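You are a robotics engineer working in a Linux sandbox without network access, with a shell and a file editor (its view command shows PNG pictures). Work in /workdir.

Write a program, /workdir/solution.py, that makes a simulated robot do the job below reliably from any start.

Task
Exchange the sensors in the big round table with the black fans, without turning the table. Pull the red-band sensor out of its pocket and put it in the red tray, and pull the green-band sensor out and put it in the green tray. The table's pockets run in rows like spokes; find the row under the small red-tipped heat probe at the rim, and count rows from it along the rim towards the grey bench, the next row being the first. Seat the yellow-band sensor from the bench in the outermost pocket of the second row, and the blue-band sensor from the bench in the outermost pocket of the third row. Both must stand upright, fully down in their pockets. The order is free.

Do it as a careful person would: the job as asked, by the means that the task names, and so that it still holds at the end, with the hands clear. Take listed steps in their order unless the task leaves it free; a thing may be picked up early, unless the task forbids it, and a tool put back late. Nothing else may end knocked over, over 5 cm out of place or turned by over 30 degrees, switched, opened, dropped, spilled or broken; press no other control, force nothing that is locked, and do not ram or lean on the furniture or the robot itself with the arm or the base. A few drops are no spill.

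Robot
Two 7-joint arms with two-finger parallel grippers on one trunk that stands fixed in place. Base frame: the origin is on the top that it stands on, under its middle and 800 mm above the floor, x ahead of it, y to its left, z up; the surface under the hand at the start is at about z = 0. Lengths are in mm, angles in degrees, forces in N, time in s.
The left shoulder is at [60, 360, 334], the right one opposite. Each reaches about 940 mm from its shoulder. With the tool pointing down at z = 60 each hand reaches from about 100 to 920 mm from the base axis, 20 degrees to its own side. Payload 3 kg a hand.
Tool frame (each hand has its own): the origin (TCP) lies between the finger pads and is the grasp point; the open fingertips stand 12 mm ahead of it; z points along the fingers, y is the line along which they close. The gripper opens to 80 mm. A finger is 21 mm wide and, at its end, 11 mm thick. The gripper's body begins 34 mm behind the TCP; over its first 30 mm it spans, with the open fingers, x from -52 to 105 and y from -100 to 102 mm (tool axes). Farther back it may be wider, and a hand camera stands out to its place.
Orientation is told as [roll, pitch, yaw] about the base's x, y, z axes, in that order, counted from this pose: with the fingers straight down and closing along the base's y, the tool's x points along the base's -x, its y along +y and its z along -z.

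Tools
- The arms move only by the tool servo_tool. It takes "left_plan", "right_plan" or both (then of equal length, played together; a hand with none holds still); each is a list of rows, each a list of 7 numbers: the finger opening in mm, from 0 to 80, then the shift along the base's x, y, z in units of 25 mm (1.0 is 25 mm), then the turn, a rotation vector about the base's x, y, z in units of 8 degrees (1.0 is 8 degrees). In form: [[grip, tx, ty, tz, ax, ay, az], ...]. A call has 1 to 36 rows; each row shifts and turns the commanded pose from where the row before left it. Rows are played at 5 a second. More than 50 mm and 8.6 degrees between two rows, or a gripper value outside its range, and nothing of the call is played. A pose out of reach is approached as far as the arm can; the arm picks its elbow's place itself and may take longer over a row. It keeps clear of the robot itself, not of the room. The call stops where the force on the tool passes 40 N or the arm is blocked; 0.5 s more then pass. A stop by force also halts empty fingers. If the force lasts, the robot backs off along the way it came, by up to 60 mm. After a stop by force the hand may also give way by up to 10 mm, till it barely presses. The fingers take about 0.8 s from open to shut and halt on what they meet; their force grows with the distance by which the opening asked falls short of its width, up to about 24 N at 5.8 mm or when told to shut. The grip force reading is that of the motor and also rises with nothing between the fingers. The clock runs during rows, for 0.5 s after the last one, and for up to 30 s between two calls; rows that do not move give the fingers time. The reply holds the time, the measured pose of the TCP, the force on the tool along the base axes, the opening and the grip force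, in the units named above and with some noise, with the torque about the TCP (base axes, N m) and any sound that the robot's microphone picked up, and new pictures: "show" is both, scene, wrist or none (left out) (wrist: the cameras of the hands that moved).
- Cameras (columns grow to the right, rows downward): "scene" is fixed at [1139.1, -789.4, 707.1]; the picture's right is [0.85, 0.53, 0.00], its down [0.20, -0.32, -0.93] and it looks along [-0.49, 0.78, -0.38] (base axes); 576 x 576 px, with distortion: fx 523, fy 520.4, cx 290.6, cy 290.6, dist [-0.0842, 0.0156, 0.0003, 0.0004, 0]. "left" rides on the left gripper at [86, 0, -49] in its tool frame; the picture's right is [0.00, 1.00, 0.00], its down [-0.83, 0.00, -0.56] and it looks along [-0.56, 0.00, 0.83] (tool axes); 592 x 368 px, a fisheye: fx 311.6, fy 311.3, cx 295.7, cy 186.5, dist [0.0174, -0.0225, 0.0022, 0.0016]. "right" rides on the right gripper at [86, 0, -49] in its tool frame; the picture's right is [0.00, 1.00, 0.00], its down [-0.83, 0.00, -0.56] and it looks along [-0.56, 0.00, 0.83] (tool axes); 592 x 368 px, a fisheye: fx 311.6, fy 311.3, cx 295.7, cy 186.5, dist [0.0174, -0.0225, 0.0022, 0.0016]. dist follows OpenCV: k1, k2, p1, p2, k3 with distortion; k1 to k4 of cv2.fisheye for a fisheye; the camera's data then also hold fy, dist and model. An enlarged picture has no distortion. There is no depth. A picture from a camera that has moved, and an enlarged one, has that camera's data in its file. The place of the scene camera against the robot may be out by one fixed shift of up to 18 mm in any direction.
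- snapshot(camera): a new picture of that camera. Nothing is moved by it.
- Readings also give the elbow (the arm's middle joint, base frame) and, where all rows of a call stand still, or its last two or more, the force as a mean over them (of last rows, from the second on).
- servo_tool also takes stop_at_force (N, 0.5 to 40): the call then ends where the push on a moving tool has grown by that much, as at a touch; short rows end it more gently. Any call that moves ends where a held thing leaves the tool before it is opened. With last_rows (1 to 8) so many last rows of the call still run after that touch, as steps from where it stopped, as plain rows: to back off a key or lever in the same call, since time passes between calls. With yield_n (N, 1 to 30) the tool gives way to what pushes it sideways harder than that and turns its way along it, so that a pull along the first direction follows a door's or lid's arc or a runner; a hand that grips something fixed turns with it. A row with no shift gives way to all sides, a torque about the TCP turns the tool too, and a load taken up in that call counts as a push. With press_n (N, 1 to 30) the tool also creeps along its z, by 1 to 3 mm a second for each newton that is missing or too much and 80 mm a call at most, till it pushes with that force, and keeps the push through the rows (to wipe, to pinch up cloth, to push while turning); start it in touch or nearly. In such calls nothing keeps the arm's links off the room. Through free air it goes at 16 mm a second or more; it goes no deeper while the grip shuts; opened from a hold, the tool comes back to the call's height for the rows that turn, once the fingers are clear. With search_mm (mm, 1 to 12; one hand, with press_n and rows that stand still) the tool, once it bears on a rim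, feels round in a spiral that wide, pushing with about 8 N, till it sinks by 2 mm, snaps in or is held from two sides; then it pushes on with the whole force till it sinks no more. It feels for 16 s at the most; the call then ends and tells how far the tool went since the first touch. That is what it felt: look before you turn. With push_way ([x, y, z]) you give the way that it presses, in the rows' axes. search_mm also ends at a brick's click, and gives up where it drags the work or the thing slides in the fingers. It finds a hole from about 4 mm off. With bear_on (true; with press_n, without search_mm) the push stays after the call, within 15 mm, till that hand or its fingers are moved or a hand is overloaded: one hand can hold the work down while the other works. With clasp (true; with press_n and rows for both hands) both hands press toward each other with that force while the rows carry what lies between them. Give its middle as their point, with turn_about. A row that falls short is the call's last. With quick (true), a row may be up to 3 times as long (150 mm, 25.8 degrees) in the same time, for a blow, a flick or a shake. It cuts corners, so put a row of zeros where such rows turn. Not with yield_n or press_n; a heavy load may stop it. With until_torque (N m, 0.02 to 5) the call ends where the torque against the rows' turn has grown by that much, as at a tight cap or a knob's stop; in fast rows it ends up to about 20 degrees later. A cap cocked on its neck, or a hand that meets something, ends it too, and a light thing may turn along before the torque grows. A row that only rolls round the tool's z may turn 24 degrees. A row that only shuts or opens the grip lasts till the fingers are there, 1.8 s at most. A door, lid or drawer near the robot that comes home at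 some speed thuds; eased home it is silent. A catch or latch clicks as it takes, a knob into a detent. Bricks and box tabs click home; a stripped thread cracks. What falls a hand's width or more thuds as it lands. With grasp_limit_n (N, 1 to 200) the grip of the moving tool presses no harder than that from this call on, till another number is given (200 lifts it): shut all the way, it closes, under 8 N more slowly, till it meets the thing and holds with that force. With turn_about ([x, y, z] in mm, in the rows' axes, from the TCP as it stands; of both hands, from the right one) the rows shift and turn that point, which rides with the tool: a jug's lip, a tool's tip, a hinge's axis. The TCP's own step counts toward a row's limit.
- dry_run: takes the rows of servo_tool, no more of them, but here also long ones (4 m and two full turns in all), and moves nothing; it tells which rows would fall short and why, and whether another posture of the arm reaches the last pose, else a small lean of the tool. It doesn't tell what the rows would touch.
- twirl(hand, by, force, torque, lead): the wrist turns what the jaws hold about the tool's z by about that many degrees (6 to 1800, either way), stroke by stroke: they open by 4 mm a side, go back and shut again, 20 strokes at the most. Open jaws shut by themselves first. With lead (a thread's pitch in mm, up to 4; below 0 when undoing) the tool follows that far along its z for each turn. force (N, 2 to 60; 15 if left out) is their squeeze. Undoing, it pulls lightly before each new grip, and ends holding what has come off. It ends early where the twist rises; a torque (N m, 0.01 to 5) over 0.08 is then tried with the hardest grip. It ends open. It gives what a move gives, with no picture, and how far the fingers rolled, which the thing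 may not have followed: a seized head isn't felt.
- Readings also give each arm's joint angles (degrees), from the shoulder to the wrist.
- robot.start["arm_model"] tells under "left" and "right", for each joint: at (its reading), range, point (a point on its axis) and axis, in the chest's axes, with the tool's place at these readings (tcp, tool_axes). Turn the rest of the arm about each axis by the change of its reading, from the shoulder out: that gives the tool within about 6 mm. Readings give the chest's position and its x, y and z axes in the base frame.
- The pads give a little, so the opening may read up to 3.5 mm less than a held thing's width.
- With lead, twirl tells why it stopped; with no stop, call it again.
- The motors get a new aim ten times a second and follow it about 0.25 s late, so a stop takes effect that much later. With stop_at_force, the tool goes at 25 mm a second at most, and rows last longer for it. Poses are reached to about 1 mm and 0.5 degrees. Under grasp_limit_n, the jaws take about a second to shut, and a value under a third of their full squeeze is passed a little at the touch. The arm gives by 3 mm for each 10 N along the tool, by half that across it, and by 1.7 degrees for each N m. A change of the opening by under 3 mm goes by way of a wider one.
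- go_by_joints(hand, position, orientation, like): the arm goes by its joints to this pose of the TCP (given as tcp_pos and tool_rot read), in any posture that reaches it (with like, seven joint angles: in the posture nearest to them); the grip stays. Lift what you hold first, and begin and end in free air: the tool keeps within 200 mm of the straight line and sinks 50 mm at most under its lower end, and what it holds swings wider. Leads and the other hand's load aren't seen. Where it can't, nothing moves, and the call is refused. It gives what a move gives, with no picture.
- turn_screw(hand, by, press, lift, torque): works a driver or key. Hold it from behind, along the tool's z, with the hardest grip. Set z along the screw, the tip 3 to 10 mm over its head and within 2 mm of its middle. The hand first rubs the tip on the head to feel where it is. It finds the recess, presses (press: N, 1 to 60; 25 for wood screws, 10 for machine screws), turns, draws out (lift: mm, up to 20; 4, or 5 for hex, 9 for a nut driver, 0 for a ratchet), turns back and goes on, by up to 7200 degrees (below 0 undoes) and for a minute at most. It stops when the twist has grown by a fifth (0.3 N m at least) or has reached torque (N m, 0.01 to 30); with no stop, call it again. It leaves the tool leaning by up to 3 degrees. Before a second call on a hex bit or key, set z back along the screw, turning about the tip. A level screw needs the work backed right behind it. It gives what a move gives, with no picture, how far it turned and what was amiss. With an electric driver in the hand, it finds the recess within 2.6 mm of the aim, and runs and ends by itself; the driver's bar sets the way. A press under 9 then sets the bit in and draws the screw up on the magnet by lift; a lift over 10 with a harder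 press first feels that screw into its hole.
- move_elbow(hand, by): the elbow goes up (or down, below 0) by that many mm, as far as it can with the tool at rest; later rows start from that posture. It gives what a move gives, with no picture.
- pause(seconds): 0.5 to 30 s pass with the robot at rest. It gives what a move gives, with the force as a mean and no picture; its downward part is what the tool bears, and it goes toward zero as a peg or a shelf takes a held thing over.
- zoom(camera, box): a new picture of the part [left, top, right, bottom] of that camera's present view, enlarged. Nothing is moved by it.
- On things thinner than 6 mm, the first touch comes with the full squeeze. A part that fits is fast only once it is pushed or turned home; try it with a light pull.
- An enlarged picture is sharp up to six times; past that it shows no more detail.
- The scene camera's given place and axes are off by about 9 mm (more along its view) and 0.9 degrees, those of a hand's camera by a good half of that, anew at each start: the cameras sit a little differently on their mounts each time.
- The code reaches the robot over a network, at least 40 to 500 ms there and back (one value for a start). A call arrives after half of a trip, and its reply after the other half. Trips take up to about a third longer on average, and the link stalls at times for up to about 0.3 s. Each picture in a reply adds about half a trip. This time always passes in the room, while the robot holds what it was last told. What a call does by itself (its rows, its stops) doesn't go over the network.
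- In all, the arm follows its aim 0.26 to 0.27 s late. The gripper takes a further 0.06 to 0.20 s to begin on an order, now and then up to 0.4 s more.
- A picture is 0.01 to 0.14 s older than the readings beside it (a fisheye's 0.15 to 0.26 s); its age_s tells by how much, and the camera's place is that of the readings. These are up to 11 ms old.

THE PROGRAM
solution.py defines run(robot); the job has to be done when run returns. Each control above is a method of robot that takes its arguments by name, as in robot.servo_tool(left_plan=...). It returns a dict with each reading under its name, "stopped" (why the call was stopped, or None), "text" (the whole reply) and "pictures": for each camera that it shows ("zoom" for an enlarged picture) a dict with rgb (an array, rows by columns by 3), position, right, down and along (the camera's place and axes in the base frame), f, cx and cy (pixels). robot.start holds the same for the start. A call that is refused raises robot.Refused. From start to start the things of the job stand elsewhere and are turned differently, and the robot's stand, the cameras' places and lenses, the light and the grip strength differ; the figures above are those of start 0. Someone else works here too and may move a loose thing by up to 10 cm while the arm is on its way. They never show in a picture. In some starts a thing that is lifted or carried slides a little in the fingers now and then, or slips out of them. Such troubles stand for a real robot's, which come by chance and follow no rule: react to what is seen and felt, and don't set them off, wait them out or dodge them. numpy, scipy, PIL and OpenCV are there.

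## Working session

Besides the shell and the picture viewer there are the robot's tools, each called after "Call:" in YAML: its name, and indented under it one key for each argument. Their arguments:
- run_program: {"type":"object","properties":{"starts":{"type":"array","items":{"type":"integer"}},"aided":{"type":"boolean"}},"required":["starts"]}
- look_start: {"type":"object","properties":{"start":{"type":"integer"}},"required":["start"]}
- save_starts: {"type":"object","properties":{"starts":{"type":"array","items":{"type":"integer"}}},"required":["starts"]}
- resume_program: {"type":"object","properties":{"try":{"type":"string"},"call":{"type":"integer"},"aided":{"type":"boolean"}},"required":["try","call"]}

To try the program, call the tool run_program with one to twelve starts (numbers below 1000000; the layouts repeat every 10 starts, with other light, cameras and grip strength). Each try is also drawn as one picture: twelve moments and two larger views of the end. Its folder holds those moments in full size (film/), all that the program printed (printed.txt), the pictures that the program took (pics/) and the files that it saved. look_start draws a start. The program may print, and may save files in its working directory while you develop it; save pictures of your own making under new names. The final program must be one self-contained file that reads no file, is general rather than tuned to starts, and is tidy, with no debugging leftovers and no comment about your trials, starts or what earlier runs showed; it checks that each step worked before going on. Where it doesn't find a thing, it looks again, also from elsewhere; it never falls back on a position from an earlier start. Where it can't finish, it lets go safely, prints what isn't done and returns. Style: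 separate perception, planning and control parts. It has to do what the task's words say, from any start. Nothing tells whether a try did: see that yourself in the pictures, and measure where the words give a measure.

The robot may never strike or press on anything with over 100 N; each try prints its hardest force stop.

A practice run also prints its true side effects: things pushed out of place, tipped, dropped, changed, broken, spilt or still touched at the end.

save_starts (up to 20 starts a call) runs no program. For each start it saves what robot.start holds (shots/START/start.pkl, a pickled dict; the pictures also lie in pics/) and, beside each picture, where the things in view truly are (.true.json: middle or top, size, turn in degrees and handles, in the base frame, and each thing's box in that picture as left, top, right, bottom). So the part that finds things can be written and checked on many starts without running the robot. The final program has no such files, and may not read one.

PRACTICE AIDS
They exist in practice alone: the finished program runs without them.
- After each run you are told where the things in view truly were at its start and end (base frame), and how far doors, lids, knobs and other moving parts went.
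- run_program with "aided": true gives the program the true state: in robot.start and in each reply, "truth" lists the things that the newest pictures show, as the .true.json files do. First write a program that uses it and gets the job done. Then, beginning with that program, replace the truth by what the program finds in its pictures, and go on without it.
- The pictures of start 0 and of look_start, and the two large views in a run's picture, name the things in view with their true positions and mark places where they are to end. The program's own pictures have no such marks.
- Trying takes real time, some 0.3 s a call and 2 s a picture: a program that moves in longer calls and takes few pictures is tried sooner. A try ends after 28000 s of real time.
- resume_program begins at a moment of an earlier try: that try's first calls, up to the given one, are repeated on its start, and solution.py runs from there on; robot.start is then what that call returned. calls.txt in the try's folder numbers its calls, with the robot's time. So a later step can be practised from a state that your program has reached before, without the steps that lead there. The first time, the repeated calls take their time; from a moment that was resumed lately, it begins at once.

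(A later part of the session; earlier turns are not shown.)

```bash
cd /workdir; cat src/22_plan.py src/30_control.py
```

```text
def palm_points():
    """Outline of the gripper's body, its camera and the last link, in the tool frame."""
    camera = box_points([-13, -13, -13], [13, 13, 13]) @ turn([0, -34, 0]).T + [92, 0, -65]
    link = (45 * unit(np.arange(0, 360, 20.0)) + np.arange(-250, -105, 18.0)[:, None, None] * UP).reshape(-1, 3)
    return np.vstack([box_points([-18, -95, -42], [18, 95, -34], 9), box_points([-20, -103, -110], [20, 103, -42], 12),
                      box_points([-52, -14, -82], [-29, 14, -44]), camera, link])


PALM = palm_points()
FINGER_PLAY = 14.0      # by how much the open fingers stand wider than the sensor
SENSOR_POINTS = box_points([*-SENSOR_HALF, 0], [*SENSOR_HALF, SENSOR_HEIGHT])


def support_of(sensor):
    """The point under the middle of a sensor on which it rests."""
    points = sensor.place(SENSOR_POINTS)
    return np.r_[points.mean(0)[:2], points[:, 2].min()]


def prism_distance(outline, z, low, high):
    """Distance from an upright prism, given the signed distance from its outline."""
    above = np.maximum(z - high, low - z)
    return np.hypot(np.maximum(outline, 0), np.maximum(above, 0)) + np.minimum(np.maximum(outline, above), 0)


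def rod_distance(points, start, end, radius):
    share = np.clip((points - start) @ (end - start) / np.sum((end - start) ** 2), 0, 1)
    return np.linalg.norm(points - start - share[:, None] * (end - start), axis=1) - radius


class World:
    """What is known of the room, and how far points are from it."""

    LAYER = 6.0
    CLUTTER = 15.0      # height of the flat things on the bench that the gripper's body keeps above

    def __init__(self, shoulder):
        self.shoulder = shoulder
        self.table = None
        self.trays, self.sensors = {}, {}
        self.last_seen = {}     # where each sensor was last seen or let go
        self.spots = []         # places where the bench is known to be flat
        self.grid = self.fixtures = None

    @property
    def bench(self):
        """A point in the middle of the things on the bench."""
        places = [pose.p for pose in [*self.trays.values(), *self.sensors.values()] if pose.p[2] < TABLE_Z / 2]
        return np.mean(places or [np.zeros(3)], 0) * [1, 1, 0]

    def level_under(self, point):
        return SEAT_Z if np.linalg.norm((point - self.table.centre)[:2]) < TABLE_RADIUS + 60 else 0.0

    def note_sensor(self, colour, pose):
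        if pose.tilt < 45 and pose.p[2] < 4 and not any(np.linalg.norm(pose.p - spot) < 20 for spot in self.spots):
            self.spots.append(pose.p * [1, 1, 0])
        self.sensors[colour] = facing(pose, self.sensors.get(colour, pose))
        self.last_seen[colour] = pose.p

    def set_fixtures(self, grid, heights):
        levels = np.arange(0, 240, self.LAYER)
        free = (levels[:, None, None] > heights) | (heights == 0)
        free[0, 0, 0] = False
        self.grid = grid
        self.fixtures = ndimage.distance_transform_edt(free, sampling=[self.LAYER, grid.step, grid.step])

    def distance(self, points, skip=None):
        """Distances of points from everything but the bench top, the robot and one sensor."""
        z = points[:, 2]
        found = [np.full(len(points), 200.0)]
        if self.fixtures is not None:
            cells = [np.maximum(z, 0) / self.LAYER, *self.grid.cells(points)]
            found.append(ndimage.map_coordinates(self.fixtures, cells, order=1, cval=200.0))
        if self.table:
            found += self._table_distances(points)
        for pose in self.trays.values():
            wall = np.abs(rounded_box_distance(pose.inverse().place(points)[:, :2], TRAY_HALF - 1.5, 4.0)) - 1.5
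            found.append(prism_distance(wall, z, 0, TRAY_HEIGHT))
        for colour, pose in self.sensors.items():
            if colour != skip:
                local = pose.inverse().place(points)
                outline = rounded_box_distance(local[:, :2], SENSOR_HALF, 5.0)
                found.append(prism_distance(outline, local[:, 2], 0, SENSOR_HEIGHT))
        return np.min(found, 0)

    def _table_distances(self, points):
        table, probe = self.table, self.table.probe_row
        out = points - table.centre
        radius = np.hypot(out[:, 0], out[:, 1])
        if radius.min() > PROBE_RADIUS + 200:
            return []
        off_row = np.radians(np.abs(wrap(bearing(out) - probe, ROW_PITCH))) * radius
        post = table.at(probe, TABLE_RADIUS, PROBE_HEIGHT), table.at(probe, TABLE_RADIUS, PROBE_TOP)
        return [prism_distance(radius - TABLE_RADIUS, out[:, 2], -TABLE_Z, 0),
                prism_distance(np.maximum(radius - BAR_END, off_row - BAR_HALF_WIDTH - 1), out[:, 2], 0, BAR_HEIGHT),
                prism_distance(radius - FAN_RADIUS, out[:, 2], *FAN_HEIGHTS),
                rod_distance(points, table.at(probe, BAR_END, PROBE_HEIGHT), table.at(probe, PROBE_RADIUS, PROBE_HEIGHT), 8),
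                rod_distance(points, *post, 8),
                rod_distance(points, post[1], table.at(probe + 6, FAN_RADIUS, PROBE_TOP), 9)]

    def in_sight(self, eye, point):
        """Whether nothing stands between an eye and the surroundings of a point."""
        steps = np.arange(35, np.linalg.norm(eye - point), 4.0)[:, None]
        return self.distance(point + steps * normalized(eye - point)).min(initial=np.inf) > 2

    def is_free(self, place):
        """Whether a sensor can be put at a pose without meeting a thing on the bench."""
        return place.p[2] > TABLE_Z / 2 or self.distance(place.place(SENSOR_POINTS)).min() > 5

    def room(self, tool, opening, skip=None, load=None, floor=0.0):
        """How much room the hand has at a pose; the fingers, being better known, are allowed closer."""
        fingers, palm = tool.place(finger_points(opening)), tool.place(PALM)
        if load is not None:
            fingers = np.vstack([fingers, (tool @ load).place(SENSOR_POINTS)])
        points = np.vstack([fingers, palm])
        heights = np.r_[fingers[:, 2] - floor, palm[:, 2] - max(floor, self.CLUTTER)]
        distance = np.minimum(self.distance(points, skip), heights)
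        for foot, radius in ((np.zeros(2), 55), (self.shoulder[:2], 95)):
            distance = np.minimum(distance, np.linalg.norm(points[:, :2] - foot, axis=1) - radius)
        return min(distance[:len(fingers)].min() * 2 + 2, distance[len(fingers):].min())


@dataclass
class Approach:
    """The way of the tool to a goal and back; joints is the posture at its hover pose."""
    goal: Pose
    joints: np.ndarray = None
    room: float = 0.0
    strain: float = 0.0

    @property
    def hover(self):
        return self.goal.shifted(25 * UP - 50 * self.goal.R[:, 2])

    @property
    def behind(self):
        return self.goal.shifted(-28 * self.goal.R[:, 2])

    @property
    def above(self):
        return self.goal.shifted((POCKET_DEPTH + 3) * UP)


@dataclass
class Grasp:
    tool: Pose          # in the sensor's frame
    width: float
    cost: float

    @property
    def opening(self):
        return self.width + FINGER_PLAY


def grasps(sensor, skews):
    """Ways to take hold of a sensor across its ends or its faces and, if it lies, also from head to foot."""
    upright, support = sensor.tilt < 45, support_of(sensor)[2]
    ways = []       # the tool's axes, the height on the sensor, the width and the cost
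    leans, heights = (range(0, 71, 5), (24.5, 28.0)) if upright else (range(50, 131, 5), (21.0,))
    for side, skew, spin, lean, height in itertools.product((90, -90, 0, 180), skews, (180, 0), leans, heights):
        cost = 0.2 * abs(skew) + (spin == 0) + 2 * (height - heights[0])
        if side % 180:
            ways.append((tool_axes(side + skew, lean, spin), height, 26.0, cost))
        elif abs(skew) <= 10:
            ways.append((tool_axes(side + skew, lean, spin), height, 10.4, cost + 2))
    if not upright:
        ways += [(tool_axes(side, 90, spin), SENSOR_HEIGHT / 2, SENSOR_HEIGHT, 8.0)
                 for side, spin in itertools.product(range(0, 360, 15), (90, -90))]
    for axes, height, width, cost in ways:
        down = -(sensor.R @ axes)[2, 2]
        if down > 0.35:
            tool = Pose(height * UP - 4 * axes[:, 2], axes)
            lowest = (sensor @ tool).place(finger_points(30))[:, 2].min()
            yield Grasp(tool.shifted(-max(0, support + 1.5 - lowest) / down * axes[:, 2]), width, cost)


class Planner:
    """Chooses grasps and ways that keep clear of the room."""

    LEAST, PLENTY = 3.0, 14.0   # room that must be there, and room beyond which more is no gain

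    def __init__(self, arm, world):
        self.arm, self.world = arm, world

    def arm_room(self, joints):
        links = self.arm.links(joints)
        return min(self.world.distance(links).min(), links[:, 2].min() - self.world.CLUTTER) - self.arm.LINK_RADIUS

    def posture(self, pose):
        return next((joints for joints in self.arm.postures(pose) if self.arm_room(joints) > self.PLENTY), None)

    def strain(self, joints):
        """How awkward a posture is."""
        return abs(joints[2]) / 12 + max(0, abs(joints[4]) - 80) / 12 + max(0, 22 - self.arm.slack(joints)) / 3

    def approach(self, goal, opening, skip=None):
        """The approach to a tool pose, or None if it is blocked or out of reach."""
        way = Approach(goal)
        way.room = min(self.world.room(pose, opening, skip) for pose in (goal, way.behind, way.above, way.hover))
        if way.room < self.LEAST:
            return None
        for joints in sorted(itertools.islice(self.arm.postures(goal), 5), key=self.strain):
            if self.arm_room(joints) > self.PLENTY:
                above = self.arm.follow(joints, way.above)
                way.joints = None if above is None else self.arm.follow(above, way.hover)
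                if way.joints is not None:
                    way.strain = max(self.strain(joints), self.strain(way.joints))
                    return way
        return None

    def _best(self, options, skip=None):
        """The best of (cost, tool poses, opening, choice) options as (choice, first approach), or None."""
        rated = []
        for cost, goals, opening, choice in options:
            if all(self.arm.within_reach(goal) for goal in goals):
                room = min(self.world.room(goal, opening, skip) for goal in goals)
                if room >= self.LEAST:
                    rated.append((cost - min(room, self.PLENTY), cost, goals, opening, choice))
        best, best_cost = None, np.inf
        for least_cost, cost, goals, opening, choice in sorted(rated, key=lambda option: option[0]):
            if least_cost > best_cost - 0.5:
                break
            ways = list(itertools.takewhile(bool, (self.approach(goal, opening, skip) for goal in goals)))
            if len(ways) == len(goals):
                cost += sum(way.strain for way in ways) - min(self.PLENTY, *(way.room for way in ways))
                if cost < best_cost:
                    best, best_cost = (choice, ways[0]), cost
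        return best

    def pick(self, colour):
        """A (grasp, approach) for a sensor, or None."""
        sensor, options = self.world.sensors[colour], []
        skews, lean = (np.arange(-25, 26, 2.5), 50) if sensor.p[2] > TABLE_Z / 2 else ((0,), 0)
        for grasp in grasps(sensor, skews):
            cost = grasp.cost + 0.25 * abs(tool_lean(grasp.tool) - lean)
            options.append((cost, [sensor @ grasp.tool], grasp.opening, grasp))
        return self._best(options, colour)

    def pick_to_seat(self, colour, seat, sensor):
        """A (grasp, approach) with which a sensor can then be seated while the camera sees its mouth, or None."""
        options = []
        for grasp, place in itertools.product(grasps(sensor, (0,)), both_ways(seat)):
            lean, camera_on_top = tool_lean(grasp.tool), grasp.tool.R[2, 0] > 0.1
            if camera_on_top and 27 < lean < 97:
                goals = [sensor @ grasp.tool, place @ grasp.tool]
                options.append((grasp.cost + 0.3 * abs(lean - 43), goals, grasp.opening, grasp))
        return self._best(options, colour)

    def stand(self, places, load, opening):
        """The approach that brings the held sensor to one of some poses, or None."""
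        best = self._best((0, [place @ load.inverse()], opening, None) for place in places)

    def set_down(self, colour, seat, origin, load, opening):
        """The approach that sets the held sensor down on the bench as it is best taken for its seat, or None."""
        rests = [Pose.upright(np.zeros(3), 0)] + [origin.shifted(-support_of(origin))] * (origin.tilt > 45)
        spots = sorted(self.world.spots, key=lambda spot: np.linalg.norm(spot - origin.p))
        best, best_room = None, 0.0
        for rest, spot in itertools.product(rests, spots):
            for place in filter(self.world.is_free, (Pose.upright(spot, yaw) @ rest for yaw in range(0, 360, 30))):
                if way := self.stand([place], load, opening):
                    again = self.pick_to_seat(colour, seat, place)
                    room = min(way.room, again[1].room) - again[1].strain if again else 0.01 * way.room
                    if room > best_room:
                        best, best_room = way, room
            if best_room > 2 * self.LEAST:
                break
        return best

    def lay_in_tray(self, tray, load, opening):
        """The approach that lays the held sensor in a tray, in its middle if that can be reached, or None."""
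        off_middle = [(x, y, 0) for x in (-24, 0, 24) for y in (-12, 0, 12) if x or y]
        for places, gaps in (([(0, 0, 0)], (1.5, 7)), (off_middle, (1.5, 7, 15))):
            options = []
            for heading, lean in itertools.product(range(0, 360, 15), (-15, 0, 15, 30, 40)):
                tool = Pose(np.zeros(3), tool_axes(tray.yaw + heading, lean, 180))
                sensor = (tool @ load).place(SENSOR_POINTS)
                lowest = min(sensor[:, 2].min(), tool.place(finger_points(opening))[:, 2].min() - 1.5)
                for place, gap in itertools.product(tray.place(places), gaps):
                    goal = tool.shifted([*(place - 0.7 * sensor.mean(0))[:2], TRAY_FLOOR + gap - lowest])
                    cost = 0.3 * (sensor[:, 2].mean() - lowest) + 0.1 * abs(lean) + 0.7 * gap
                    options.append((cost, [goal], opening, None))
            if best := self._best(options):
                return best[1]
        return None

    def viewpoints(self, point, distance, camera, start):
        """Postures that show a point from above and from different sides, the handiest first."""
        options = []
        for heading, (lean, spin) in itertools.product(range(0, 360, 30), ((-15, 0), (50, 180), (18, 180))):
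            axes = tool_axes(heading, lean, spin)
            sight = axes @ camera.R[:, 2]
            pose = Pose(point - distance * sight - axes @ camera.p, axes)
            good = self.world.in_sight(pose.place(camera.p), point) and self.world.room(pose, 80) > 25
            joints = self.posture(pose) if good else None
            if joints is not None:
                options.append((np.abs(joints - start).max() / 20 + self.strain(joints), sight, joints))
        used = []
        for _, sight, joints in sorted(options, key=lambda option: option[0]):
            if all(np.linalg.norm(sight - other) > 0.3 for other in used):
                used.append(sight)
                yield joints

    def route(self, start, goal, opening, load=None):
        """Postures that lead from one posture to another through free air, or None."""
        def room(joints):
            hand = self.world.room(self.arm.pose(joints), opening, load=load, floor=SENSOR_HEIGHT)
            return min(hand, self.arm_room(joints))

        def clear(one, other):
            count = int(np.abs(other - one).max() / 2) + 2
            return all(room(joints) > wanted for joints in np.linspace(one, other, count)[1:-1])

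        def raised(joints, height):
            pose = self.arm.pose(joints)
            inward = self.arm.shoulder - pose.p
            inward = normalized(inward * [1, 1, 0]) * (np.linalg.norm(inward) > 600)
            return self.arm.follow(joints, pose.shifted(height * (UP + 0.8 * inward))) if height else joints

        wanted = min(25.0, room(start) - 2, room(goal) - 2)
        for rise, fall in sorted(itertools.product((0, 50, 110, 180), repeat=2), key=sum):
            way = [start, raised(start, rise), raised(goal, fall), goal]
            if all(joints is not None for joints in way) and all(clear(*leg) for leg in zip(way, way[1:])):
                return [other for one, other in zip(way, way[1:]) if other is not one]
        return None


# ================================================================ control

class Hand:
    """One arm with its gripper and camera."""

    def __init__(self, robot, side):
        self.robot, self.side = robot, side
        self.reading = robot.start
        self.arm = Arm(robot.start, side)
        self.camera = HandCamera()
        self.aim, self.grip = self.pose, 80.0
        self.wide = self._view(robot.start, side)
        self.camera_mount = self.pose.inverse() @ self.wide.told

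    def _read(self, name):
        return np.array(self.reading[f"{self.side}_{name}"], float)

    @property
    def pose(self):
        axes = Rotation.from_euler("xyz", self._read("tool_rot"), degrees=True).as_matrix()
        return Pose(self._read("tcp_pos"), axes @ TOOL_DOWN)

    @property
    def joints(self):
        return self._read("joint angles")

    @property
    def opening(self):
        return float(self._read("gripper_width"))

    def _note(self, reply, aim):
        """Take in the reply to a move; tells whether the move got to its aim."""
        self.reading, self.wide = reply, None
        arrived = not reply["stopped"] and self.pose.near(aim, 4.0, 3.0)
        self.aim = aim if arrived else self.pose
        return arrived

    def line(self, goal, step=20.0, touch=None):
        """Move straight to a pose, or till a touch of so many newtons; tells whether it got there."""
        shift, twist = self.aim.gap_to(goal)
        count = int(max(np.linalg.norm(shift) / step, np.linalg.norm(twist) / 5)) + 1
        row = [self.grip, *(shift / 25 / count).tolist(), *(twist / 8 / count).tolist()]
        rows = [row] * count + [[self.grip] + [0.0] * 6]
        options = {"stop_at_force": touch} if touch else {}
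        for first in range(0, len(rows), 36):
            reply = self.robot.servo_tool(**{f"{self.side}_plan": rows[first:first + 36]}, **options)
            if reply["stopped"]:
                break
        return self._note(reply, goal)

    def swing(self, joints, splits=2):
        """Go to a posture by the joints, in stages if the whole way is refused; tells whether it got there."""
        goal = self.arm.pose(joints)
        angles = Rotation.from_matrix(goal.R @ TOOL_DOWN).as_euler("xyz", degrees=True)
        try:
            reply = self.robot.go_by_joints(hand=self.side, position=goal.p.tolist(), orientation=angles.tolist(),
                                            like=joints.tolist())
        except self.robot.Refused:
            halfway = (self.joints + joints) / 2
            return splits > 0 and self.swing(halfway, splits - 1) and self.swing(joints, splits - 1)
        return self._note(reply, goal)

    def set_grip(self, opening):
        self.grip = float(opening)
        self._note(self.robot.servo_tool(**{f"{self.side}_plan": [[self.grip] + [0.0] * 6] * 4}), self.aim)

    def look(self):
        """The wide view from where the hand is."""
        if self.wide is None:
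            self.wide = self._view(self.robot.snapshot(camera=self.side), self.side)
        return self.wide

    def look_at(self, point, radius):
        """An enlarged view of what lies within a radius of a point; None if that is out of sight."""
        wide = self.look()
        if not wide.sees(point, 12):
            return None
        half = np.clip(1.15 * radius * wide.f[0] / np.linalg.norm(point - wide.pose.p), 42, 150)
        middle = np.clip(wide.project(point), half, wide.size - half)
        box = np.r_[middle - half, middle + half].round().astype(int).tolist()
        return self._view(self.robot.zoom(camera=self.side, box=box), "zoom")

    def _view(self, reply, name):
        return View(reply["pictures"][name], self.camera, self.pose, self.opening)


class Pilot:
    """Moves a hand through the room, and minds what it holds."""

    def __init__(self, hand, planner):
        self.hand, self.planner, self.world = hand, planner, planner.world
        self.held = None        # colour of the sensor in the fingers
        self.load = None        # its pose in the tool frame
        self.grasp = None       # how it was taken hold of
        self.origin = None      # its pose before it was picked up

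    @property
    def slide(self):
        """How far the sensor has sunk in the fingers."""
        return self.load.inverse().p[2] - self.grasp.tool.p[2]

    @property
    def loose(self):
        """The opening that lets go of the held sensor."""
        return round(self.hand.opening) + FINGER_PLAY - 1

    def _check(self, arrived=True):
        """Raise if a move has lost the sensor or has not got to its end."""
        why = self.hand.reading["stopped"]
        if self.held and why:
            self.hand.set_grip(0)
        if self.held and self.hand.opening < 6:
            self._part()
            raise Trouble("the sensor slipped out of the fingers")
        if not arrived:
            raise Trouble(f"the arm was stopped: {why}") if why else DeadEnd("the arm can't get to its place")

    def _part(self):
        place = self.hand.pose @ self.load
        self.world.last_seen[self.held] = place.p
        self.held = self.load = None
        return place

    def go(self, pose, step=20.0):
        self._check(self.hand.line(pose, step))

    def creep(self, pose, touch=6.0):
        """Go slowly to a pose; a touch on the way is a trouble."""
        self._check(self.hand.line(pose, 5.0, touch))

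    def lower(self, pose):
        """Go gently to a pose or till something is touched on the way."""
        self.hand.line(pose, 2.0, 2.5)
        self._check()

    def travel(self, joints, opening=None):
        """Go to a posture through free air and come to rest; there, empty fingers take an opening."""
        def route():
            return self.planner.route(self.hand.joints, joints, self.hand.opening, self.load)

        postures = route()
        if postures is None:
            self.back_off()
            postures = route()
        if postures is None:
            raise DeadEnd("no free way was found")
        for posture in postures:
            self._check(self.hand.swing(posture))
        self.hand.set_grip(self.hand.grip if self.held or opening is None else opening)
        self._check()

    def back_off(self):
        """Leave a tight place by the way with the most room, as far as that goes."""
        pose = self.hand.pose

        def room(shift):
            return sum(min(self.world.room(pose.shifted(t * shift), self.hand.opening, load=self.load), 25.0)
                       for t in (0.15, 0.3, 0.6, 1.0))

        shifts = [60 * normalized(UP * share - pose.R[:, 2] * (1 - share)) for share in (0.5, 0.0, 1.0)]
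        self.hand.line(pose.shifted(max(shifts, key=room)), 5.0, 12.0)
        self._check()

    def close_on(self, colour, grasp):
        """Shut the fingers; tells whether they hold a thing as wide as the sensor."""
        self.hand.set_grip(0)
        if abs(self.hand.opening - grasp.width) > 3.5:
            self.hand.set_grip(grasp.opening)
            return False
        self.held, self.load = colour, grasp.tool.inverse()
        self.grasp, self.origin = grasp, self.world.sensors.pop(colour)
        return True

    def lift(self):
        way = Approach(self.hand.aim)
        self.creep(way.above, 15.0)
        self.go(way.hover, 10.0)

    def release(self):
        """Let go of the sensor where it is, and draw the fingers away from it."""
        way, colour, opening = Approach(self.hand.aim), self.held, self.loose
        self.world.sensors[colour] = self._part()
        self.hand.set_grip(opening)
        self.creep(way.behind)
        self.go(way.hover)

    def put(self, way):
        """From the hover pose, bring the sensor down till it touches and let go; tells whether it got low enough."""
        self.creep(way.behind)
        self.lower(way.goal)
        if not self.hand.pose.near(way.goal, 14, 3):
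            self.go(way.hover)
            return False
        self.release()
        return True
```

```bash
cd /workdir; cat src/12_sensor.py; cat dev/log.py dev/mk.sh dev/off.py dev/ed.py
```

```text
def rounded_box_distance(xy, half, radius):
    """Signed distance from the outline of a rounded rectangle."""
    d = np.abs(xy) - np.asarray(half) + radius
    return np.linalg.norm(np.maximum(d, 0), axis=-1) + np.minimum(d.max(-1), 0) - radius


def peaks(score, least, spacing, count):
    """The best local maxima of a raster, as (row, column)."""
    rows, columns = np.nonzero((score == ndimage.maximum_filter(score, spacing)) & (score > least))
    order = np.argsort(-score[rows, columns])[:count]
    return list(zip(rows[order], columns[order]))


def spot_connectors(view, grid, foot_z, least, count, yaws=range(0, 180, 10)):
    """Where a sensor may stand on a level: a white ring round a dark opening. Gives (score, pose)."""
    points = grid.at(foot_z + SENSOR_HEIGHT)
    image, seen = view.sample(view.rgb.min(2).astype(np.float32), points)
    if seen.sum() < 400:
        return []
    x, y, width, height = cv2.boundingRect(seen.astype(np.uint8))
    crop = np.s_[y:y + height, x:x + width]
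    points, seen, image = points[crop], seen[crop], np.log(image[crop] + 10)
    image = cv2.GaussianBlur(image, (0, 0), 0.3 / grid.step)

    def shifted(layer, shift):
        move = np.c_[np.eye(2), -shift[:2] / grid.step]
        return cv2.warpAffine(layer, move, (width, height), borderMode=cv2.BORDER_REPLICATE)

    best, best_yaw = np.full(image.shape, -9.0, np.float32), np.zeros(image.shape)
    for yaw in yaws:
        inner, outer, walls = [], [], []
        for along, across, length, wall in ((yaw, yaw + 90, 7.0, 4.05), (yaw + 90, yaw, 2.0, 9.75)):
            strip = sum(shifted(image, t * unit(along)) for t in np.linspace(-length, length, 5)) / 5
            for side in (unit(across), -unit(across)):
                walls.append(shifted(strip, wall * side))
                inner.append(walls[-1] - shifted(strip, (wall - 2.7) * side))
                outer.append(walls[-1] - shifted(strip, (wall + 2.5) * side))
        uneven = np.max(walls, 0) - np.min(walls, 0)
        score = np.minimum(np.min(inner, 0), 0.6) + np.minimum(np.mean(outer, 0), 0.2) - 0.5 * uneven
        best_yaw[score > best] = yaw
        best = np.maximum(best, score)
    spacing = int(24 / grid.step)
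    best[~ndimage.minimum_filter(seen, spacing // 2)] = -9
    return [(float(best[at]), Pose.upright(points[at] - SENSOR_HEIGHT * UP, best_yaw[at]))
            for at in peaks(best, least, spacing, count)]


class Mouth:
    """The edges of the white rim on top of a sensor, as traced in one view."""

    def __init__(self, view, pose, reach):
        eye = pose.inverse().place(view.pose.p) - SENSOR_HEIGHT * UP
        points, normals = [], []
        for axis, length, count in ((0, 1.8, 6), (1, 7.0, 10)):
            for outward in np.eye(3)[axis], -np.eye(3)[axis]:
                # A white wall that shows beside an edge blurs it, unless the wall shows broadly.
                edges = []
                if not 0.05 < MOUTH_DEPTH * (MOUTH_HALF[axis] - eye @ outward) / eye[2] < 1.4:
                    edges.append((MOUTH_HALF[axis] * outward + SENSOR_HEIGHT * UP, outward))
                if eye @ outward < SHELL_HALF[axis] + 0.02 * eye[2]:
                    edges.append((SHELL_HALF[axis] * outward + SENSOR_HEIGHT * UP, -outward))
                for middle, to_white in edges:
                    points += list(middle + np.outer(np.linspace(-length, length, count), np.cross(outward, UP)))
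                    normals += [to_white] * count
        points, normals = np.array(points), np.array(normals)
        along = np.cross(normals, UP)
        step = 0.05
        offsets = np.arange(-reach, reach + step / 2, step)
        probes = (points[:, None, None] + offsets[:, None, None] * normals[:, None, None]
                  + np.linspace(-0.5, 0.5, 5)[:, None] * along[:, None, None])
        grey, seen = view.sample(view.grey, pose.place(probes))
        rise = ndimage.gaussian_filter1d(grey.mean(2), 3.5, axis=1, order=1, mode="nearest")
        at = rise.argmax(1)
        good = seen.all((1, 2)) & (at > 0) & (at < len(offsets) - 1) & (rise.max(1) > 0.4)
        rows, at = np.nonzero(good)[0], at[good]
        before, top, after = rise[rows, at - 1], rise[rows, at], rise[rows, at + 1]
        found = offsets[at] + step * 0.5 * (before - after) / (before - 2 * top + after - 1e-9)
        edge = points[good] + found[:, None] * normals[good]
        self.view, self.points, self.count = view, points[good], len(points)
        self.pixels = view.project(pose.place(edge))
        tangent = view.project(pose.place(edge + 0.1 * along[good])) - self.pixels
        mm_per_pixel = np.linalg.norm(pose.place(SENSOR_HEIGHT * UP) - view.pose.p) / view.f[0]
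        self.across = normalized(tangent[:, ::-1] * [-1, 1]) * mm_per_pixel

    def misses(self, pose):
        """How far, in mm across the line of sight, the edges lie from those of a pose."""
        return ((self.view.project(pose.place(self.points)) - self.pixels) * self.across).sum(1)

    def agreement(self, pose, tolerance=0.3):
        return (np.abs(self.misses(pose)) < tolerance).sum() / self.count


def about_mouth(pose, change):
    """A sensor's pose, shifted and turned about its mouth."""
    top = Pose(SENSOR_HEIGHT * UP, np.eye(3))
    return (pose @ top).nudged(change) @ top.inverse()


def fit_mouth(view, pose):
    """Refine a sensor's place and yaw; also gives the traced mouth and the share of it that fits."""
    change, mouth = np.zeros(4), None

    def moved(c):
        return about_mouth(pose, [6 * c[0], 6 * c[1], 8 * c[2], 0, 0, 10 * c[3]])

    for reach in (1.1, 0.8, 0.7):
        mouth = Mouth(view, moved(change), reach)
        if len(mouth.points) < 12:
            return pose, mouth, 0.0
        change = least_squares(lambda c: np.r_[mouth.misses(moved(c)) / 0.06, c], change, loss="soft_l1").x
    return moved(change), mouth, mouth.agreement(moved(change))


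BAND_RGB = {"red": (170, 35, 45), "green": (35, 115, 50), "yellow": (205, 160, 35), "blue": (40, 105, 175)}


def tint(rgb, colour):
    """How strongly pixels show a colour (0 for grey and for other colours)."""
    logs = np.log(np.asarray(rgb, np.float32) + 12)
    chroma = logs - logs.mean(-1, keepdims=True)
    wanted = np.log(np.array(BAND_RGB[colour]) + 12.0)
    along = chroma @ normalized(wanted - wanted.mean())
    return np.where(along > 0.88 * np.linalg.norm(chroma, axis=-1), along, 0)


def outline(part):
    """Points round a part of a sensor, at height 0, and the directions that they face."""
    half, power = np.r_[part[2], 1.0], part[3]
    outward = unit(np.arange(0, 360, 9.0)) * half
    points = outward / (np.abs(outward / half) ** power).sum(1, keepdims=True) ** (1 / power)
    return points, normalized(np.sign(points) * np.abs(points / half) ** (power - 1) / half)


def band_colour(view, pose):
    """The colour of the band of a sensor at a pose; None if it has none or the connector hides it."""
    ring, normals = outline(BAND)
    shown = normals @ normalized(pose.inverse().place(view.pose.p) - BAND_HEIGHT * UP) > 0.1
    if shown.sum() < 5:
        return None
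    heights = BAND_HEIGHT + np.linspace(-2.5, 2.5, 11)
    rgb, _ = view.sample(view.rgb, pose.place(ring[shown, None] + heights[:, None] * UP))
    white, _ = view.sample(view.rgb, pose.place(ring * [0.88, 0.8, 1] + SENSOR_HEIGHT * UP))
    white = np.median(white, 0)
    strength = {colour: np.percentile(tint(rgb * white.mean() / white, colour).max(1), 60) for colour in BAND_RGB}
    colour = max(strength, key=strength.get)
    return colour if strength[colour] > 0.2 else None


@dataclass
class Sighting:
    colour: str
    pose: Pose
    mouth: Mouth


def standing_sensor(view, guess, half=16.0):
    """The sensor that stands near a guessed place in an enlarged view, or None."""
    for _, pose in spot_connectors(view, Grid.around(guess, half + 12, 0.35), guess[2], 0.2, 2, range(0, 180, 5)):
        pose, mouth, agreement = fit_mouth(view, pose)
        if agreement > 0.7:
            return Sighting(band_colour(view, pose), pose, mouth)
    return None


def band_tilt(view, pose, colour):
    """The turn about its mouth's long axis that puts a sensor's band where the view shows it."""
    eye = pose.inverse().place(view.pose.p) - SENSOR_HEIGHT * UP
    head_on = -np.degrees(np.arctan2(eye[1], eye[2]))
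    aside = np.arange(-55, 55.1, 0.25)
    line = np.linspace([-6, 4.9, BAND_HEIGHT], [6, 4.9, BAND_HEIGHT], 9) - SENSOR_HEIGHT * UP
    points = np.array([line * [1, np.copysign(1, angle), 1] @ turn([head_on + angle, 0, 0]).T for angle in aside])
    strength = np.median(tint(view.sample(view.rgb, pose.place(points + SENSOR_HEIGHT * UP))[0], colour), 1)
    ridge = strength - ndimage.grey_opening(strength, 80)
    if ridge.max() < 0.15:
        return head_on      # only from there does the connector hide the band
    top = np.argmax(ridge * np.exp(-((head_on + aside) / 30) ** 2))
    runs, _ = ndimage.label(ridge > ridge[top] / 2)
    return head_on + np.average(aside, weights=ridge * (runs == runs[top]))


def held_sensor(view, expected, colour):
    """The pose of the sensor between the fingers, which may have slid and tilted, or None."""
    local = view.seen_from(expected)
    local.free = np.ones_like(view.free)
    grid = Grid.around(np.zeros(2), 24, 0.35)
    spots = [spot for z in range(4, -21, -4) for spot in spot_connectors(local, grid, z, 0.12, 1, range(-15, 16, 5))]
    best, best_agreement = None, 0.6
    for _, pose in sorted(spots, key=lambda spot: -spot[0]):
        for _ in range(3):
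            pose, _, agreement = fit_mouth(local, pose)
            pose = about_mouth(pose, [0, 0, 0, band_tilt(local, pose, colour), 0, 0])
        slide = pose.place(SENSOR_HEIGHT * UP) - SENSOR_HEIGHT * UP
        between_fingers = abs(expected.R @ slide @ view.hand.R[:, 1]) < 4
        if agreement > best_agreement and between_fingers and np.linalg.norm(slide) < 26:
            best, best_agreement = expected @ pose, agreement
        if best_agreement > 0.85:
            break
    return best


def band_rays(view, colour):
    """Directions from the camera to small patches of a band's colour."""
    patches, count = ndimage.label((tint(cv2.GaussianBlur(view.rgb, (0, 0), 0.6), colour) > 0.2) & view.free)
    areas = np.bincount(patches.ravel())[1:]
    middles = ndimage.center_of_mass(patches > 0, patches, 1 + np.nonzero((areas > 6) & (areas < 400))[0])
    return view.rays(np.reshape(middles, (-1, 2))[:, ::-1]) @ view.pose.R.T


def band_places(view, others, colour):
    """Points at which both a view and one of some others show a band's colour, the surest first."""
    found = []
    for other in others:
        gap = other.pose.p - view.pose.p
        for ray, other_ray in itertools.product(band_rays(view, colour), band_rays(other, colour)):
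            normal = np.cross(ray, other_ray)
            if np.linalg.norm(normal) > 0.2:
                point = view.pose.p + ray * (np.cross(gap, other_ray) @ normal) / (normal @ normal)
                if 0 < point[2] < TABLE_Z + 50:
                    found.append((abs(gap @ normalized(normal)), point))
    return [point for miss, point in sorted(found, key=lambda pair: pair[0]) if miss < 4]


class Likeness:
    """How much an enlarged view looks like a sensor at given poses, by its band and its edges; 1 at the most."""

    def __init__(self, view, colour):
        self.view = view
        self.brightness = np.log(view.grey + 10) / 0.15
        self.strength = tint(cv2.GaussianBlur(view.rgb, (0, 0), 1.5), colour) / 0.3

    def __call__(self, places, axes):
        """For the origins and axes of many poses."""
        def sample(image, points):
            return self.view.sample(image, places[:, None] + points @ axes.transpose(0, 2, 1))[0]

        def step(points, across):
            return np.tanh(np.abs(sample(self.brightness, points + across) - sample(self.brightness, points - across)))

        def mean_round(part, values):
            ring, normals = outline(part)
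            weights = np.maximum(sight @ normals.T - 0.15, 0) * np.linalg.norm(np.gradient(ring, axis=0), axis=1)
            return (values(ring) * weights).sum(1) / (weights.sum(1) + 1.0)

        def flanks(part, heights):
            ring = outline(part)[0]
            points = ring[(aside @ ring.T).argmax(-1)]
            return np.concatenate([points + z * UP for z in heights], 1), np.tile(aside, (1, len(heights), 1))

        def band(ring):
            on, below, above = (sample(self.strength, ring + (BAND_HEIGHT + z) * UP) for z in (0, -3.2, 3.2))
            return np.tanh(on - np.maximum(below, above))

        sight = normalized(np.einsum("nij,ni->nj", axes, self.view.pose.p - places) - SENSOR_HEIGHT / 2 * UP)
        aside = normalized(np.cross(sight, UP))[:, None] * [[1], [-1]]
        ends, out = flanks(BAND, [BAND_HEIGHT])
        band_ends = np.tanh(sample(self.strength, ends - 1.2 * out) - sample(self.strength, ends + 1.2 * out)).mean(1)
        seams = [mean_round(part, lambda ring: step(ring + z * UP, 0.8 * UP))
                 for part, z in ((FOOT, FOOT[0]), (FOOT, FOOT[1]), (SHELL, SHELL[1]))]
        sides = [step(points, 0.8 * out).mean(1) for points, out in
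                 (flanks(part, np.linspace(part[0] + 1.5, part[1] - 1.5, 4)) for part in (FOOT, BODY, SHELL))]
        return 0.3 * mean_round(BAND, band) + 0.1 * band_ends + 0.3 * np.mean(seams, 0) + 0.3 * np.mean(sides, 0)


def lying_sensor(view, band, colour, level, headings=range(0, 360, 6), least=0.64):
    """The pose of a sensor that lies on a level or on a bar, with its band's middle near a point, or None."""
    likeness, level, fits = Likeness(view, colour), min(level, TABLE_Z), []
    shifts = np.arange(-6, 6.1, 1.5)
    raster = np.array(list(itertools.product(shifts, shifts, headings)))
    for (roll, half), raised in itertools.product(zip((0, 90), SENSOR_HALF), (0.0, BAR_HEIGHT)):
        if abs(level + raised + half - band[2]) < 15:
            middle = view.on_level(view.project(band), level + raised + half)
            rest = turn([0, 90, 0]) @ turn(roll * UP)

            def poses(trials):
                axes = turn(trials[:, 2:] * UP) @ rest
                return middle + trials * [1, 1, 0] - BAND_HEIGHT * axes[..., 2], axes

            start = raster[likeness(*poses(raster)).argmax()]
            best, fit = climb(lambda trials: likeness(*poses(trials)), start, [0.7, 0.7, 2.5], 3)
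            fits.append((fit - 0.04 * bool(raised), Pose(*(part[0] for part in poses(best[None])))))
    fit, pose = max(fits, key=lambda pair: pair[0], default=(0.0, None))
    return pose if fit > least else None


def adjust(groups, camera):
    """Find the camera's error and the poses of standing sensors that were each seen from several sides.

    Gives the poses and, for each sighting in turn, how badly it fits.
    """
    starts = [Pose.upright(np.median([s.pose.p for s in group], 0), group[-1].pose.yaw) for group in groups]
    slack = np.repeat([8.0, 0.8], 3)

    def poses(x):
        return [pose.nudged([*c[:3], 0, 0, c[3]]) for pose, c in zip(starts, x[6:].reshape(-1, 4))]

    def edges(x):
        camera.error = x[:6] * slack
        return [s.mouth.misses(facing(pose, s.pose)) for pose, group in zip(poses(x), groups) for s in group]

    x = np.zeros(6 + 4 * len(groups))
    for scale in (20.0, 1.0):
        x = least_squares(lambda x: np.r_[np.concatenate(edges(x)) / 0.15, x[:6], x[6:] / 20], x,
                          loss="soft_l1", f_scale=scale).x
    return poses(x), [np.sqrt(np.mean(misses ** 2)) for misses in edges(x)]


def calibrate(sightings, camera):
    """Set the camera right by the sightings that agree with each other; gives the sensors' poses by colour."""
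    sightings = sorted(sightings, key=lambda sighting: sighting.colour)
    while sightings:
        groups = [list(group) for _, group in itertools.groupby(sightings, lambda sighting: sighting.colour)]
        poses, misfits = adjust(groups, camera)
        if max(misfits) < 1.0:
            return {group[0].colour: pose for group, pose in zip(groups, poses)}
        del sightings[int(np.argmax(misfits))]
    return {}

# ---- development logging
import pickle
np.set_printoptions(suppress=True,precision=1,linewidth=200)
_out=open('log.txt','w',buffering=1)
def LOG(*a): print(*[round(float(x),2) if isinstance(x,float) else x for x in a],file=_out)
def _P(p): return None if not p else f"{p.p} y{p.yaw:.1f} t{p.tilt:.1f}"
def _wrap(cls,name,fmt):
    f=getattr(cls,name)
    def g(self,*a,**k):
        try: r=f(self,*a,**k)
        except Trouble as e: LOG(' !',_n[0],name,e);raise
        m=fmt(self,r,*a,**k)
        if m: LOG(m)
        return r
    setattr(cls,name,g)
_n=[0]
def _count(robot):
    for nm in('servo_tool','go_by_joints','snapshot','zoom'):
        def mk(f):
            def g(**k):
                try: r=f(**k)
                except robot.Refused as e: LOG('  REFUSED',_n[0],e,{a:np.round(b,1) for a,b in k.items() if a in('position','like')});raise
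                _n[0]+=1;return r
            return g
        setattr(robot,nm,mk(getattr(robot,nm)))
_wrap(Hand,'_note',lambda s,r,reply,aim:None if r else f"  #{_n[0]} t{reply['t']:.0f} STOP {str(reply['stopped'])[:75]} at {s.pose.p} short {aim.p-s.pose.p} F {s._read('force')} w{s.opening}")
_wrap(Scout,'survey',lambda s,r:(np.save('err.npy',s.hand.camera.error),pickle.dump((s.world.grid.low,s.world.grid.xy.shape,np.packbits(s.world.fixtures==0),s.world.fixtures.shape),open('fix.pkl','wb')),f"#{_n[0]} survey cam {s.hand.camera.error} table {s.world.table.centre} {s.world.table.probe_row:.1f} "+' '.join(f'{c}:{_P(p)}' for c,p in[*s.world.sensors.items(),*s.world.trays.items()]))[-1])
_wrap(Scout,'confirm',lambda s,r,c:f"  #{_n[0]} confirm {c} {r} {_P(s.world.sensors.get(c))}")
_wrap(Scout,'check_load',lambda s,r:f"  #{_n[0]} load {r} {s.pilot.load.p} {rotvec_of(s.pilot.load.R@s._l0.T)} w{s.hand.opening} at {_P(s.hand.pose@s.pilot.load)}" if hasattr(s,'_l0') else None)
_wrap(Scout,'pocket',lambda s,r,e:f"  #{_n[0]} pocket {_P(r)}")
_wrap(Scout,'find_tray',lambda s,r,c:f"  #{_n[0]} tray {c} {_P(s.world.trays[c])}")
_wrap(Scout,'find_sensor',lambda s,r,c:f"  #{_n[0]} found {c} {_P(s.world.sensors[c])}")
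def _cl(s,r,c,g):
    Scout._l0=g.tool.R.T
    R=s.hand.pose.R;return f"#{_n[0]} t{s.hand.reading['t']:.0f} close {c} {r} w{s.hand.opening} h{bearing(R[:,2]):.0f} l{tool_lean(s.hand.pose):.0f} load {g.tool.inverse().p} q{s.hand.joints.round()}"
_wrap(Pilot,'close_on',_cl)
_wrap(Pilot,'_part',lambda s,r:f"#{_n[0]} t{s.hand.reading['t']:.0f} release {_P(r)}")
_wrap(Pilot,'_check',lambda *a:None)
_wrap(Pilot,'back_off',lambda s,r:f"  #{_n[0]} back_off to {s.hand.pose.p}")
_wrap(Job,'_in_place',lambda s,r,c:f"#{_n[0]} in place {c} {r}")
_wrap(Job,'take',lambda *a:None);_wrap(Job,'seat',lambda *a:None)
_wrap(Job,'let_go',lambda *a:f"#{_n[0]} let go")
_wrap(Pilot,'travel',lambda *a:None)
def _dump(name):
    f=globals()[name]
    def g(*a):
        r=f(*a);v=a[0]
        pickle.dump((dict(k=_n[0],told=(v.told.p,v.told.R),hand=(v.hand.p,v.hand.R),err=v.camera.error),[(x.p,x.R) if isinstance(x,Pose) else x for x in a[1:4]]),open(f'{name}_{_n[0]}.pkl','wb'))
        LOG(f'    #{_n[0]} {name}',a[1],_P(r));return r
    globals()[name]=g
_dump('lying_sensor')
_run=run
def run(robot):
    _count(robot)
    _run(robot)
#!/bin/sh
cd /workdir; cat src/*.py dev/log.py "$@" > solution.py; python -m py_compile solution.py && wc -l solution.py
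import sys,json,glob,time,pickle
sys.path.insert(0,'/workdir/dev')
exec(compile(''.join(open(f).read() for f in sorted(glob.glob('/workdir/src/*.py'))),'all','exec'))
from sheet import sheet
CAM_IN_TOOL=Pose(np.array([86.,0,-49]),Rotation.from_matrix(np.array([[0,1,0],[-.827,0,-.562],[-.562,0,.827]]).T).as_matrix())
def loadpic(f,cam,opening=80):
    p=json.load(open(f[:-4]+'.json'));p['rgb']=cv2.imread(f)[:,:,::-1]
    t=Pose(np.array(p['position']),Rotation.from_matrix(np.array([p['right'],p['down'],p['along']]).T).as_matrix())
    v=View(p,cam,t@CAM_IN_TOOL.inverse(),opening);v.name=f.split('/')[-1][:-4];return v
def truth(start):
    T={}
    for c in('scene','left','right'):
        for t in json.load(open(f'/workdir/shots/{start%10}/pics/000_{c}.true.json'))['things']: T.setdefault(t['name'],t)
    return T
np.set_printoptions(suppress=True,precision=2,linewidth=160)
def survey(run):
    cam=HandCamera();V=[loadpic(f,cam) for f in sorted(glob.glob(f'/workdir/runs/{run}/pics/*_left.png'))[1:]]
    import os
    if os.path.exists(f'/workdir/runs/{run}/err.npy'): cam.error=np.load(f'/workdir/runs/{run}/err.npy')
    return cam,V
def loadpkl(f,cam,opening=80):
    p=pickle.load(open(f,'rb'))
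    t=Pose(np.array(p['position']),Rotation.from_matrix(np.array([p['right'],p['down'],p['along']]).T).as_matrix())
    return View(p,cam,t@CAM_IN_TOOL.inverse(),opening)
def draw(v,pts,col=(0,255,255),im=None,r=1):
    im=v.rgb[:,:,::-1].copy() if im is None else im
    for p in v.project(pts).reshape(-1,2): cv2.circle(im,(int(round(p[0])),int(round(p[1]))),r,col,-1)
    return im
LOG=print
def sub(path,old,new):
    path='/workdir/src/'+path
    s=open(path).read();assert s.count(old)==1,(path,old,s.count(old));open(path,'w').write(s.replace(old,new))
def between(path,a,b,new):
    path='/workdir/src/'+path
    s=open(path).read();i=s.index(a);j=s.index(b,i) if b else len(s);open(path,'w').write(s[:i]+new+s[j:])
```

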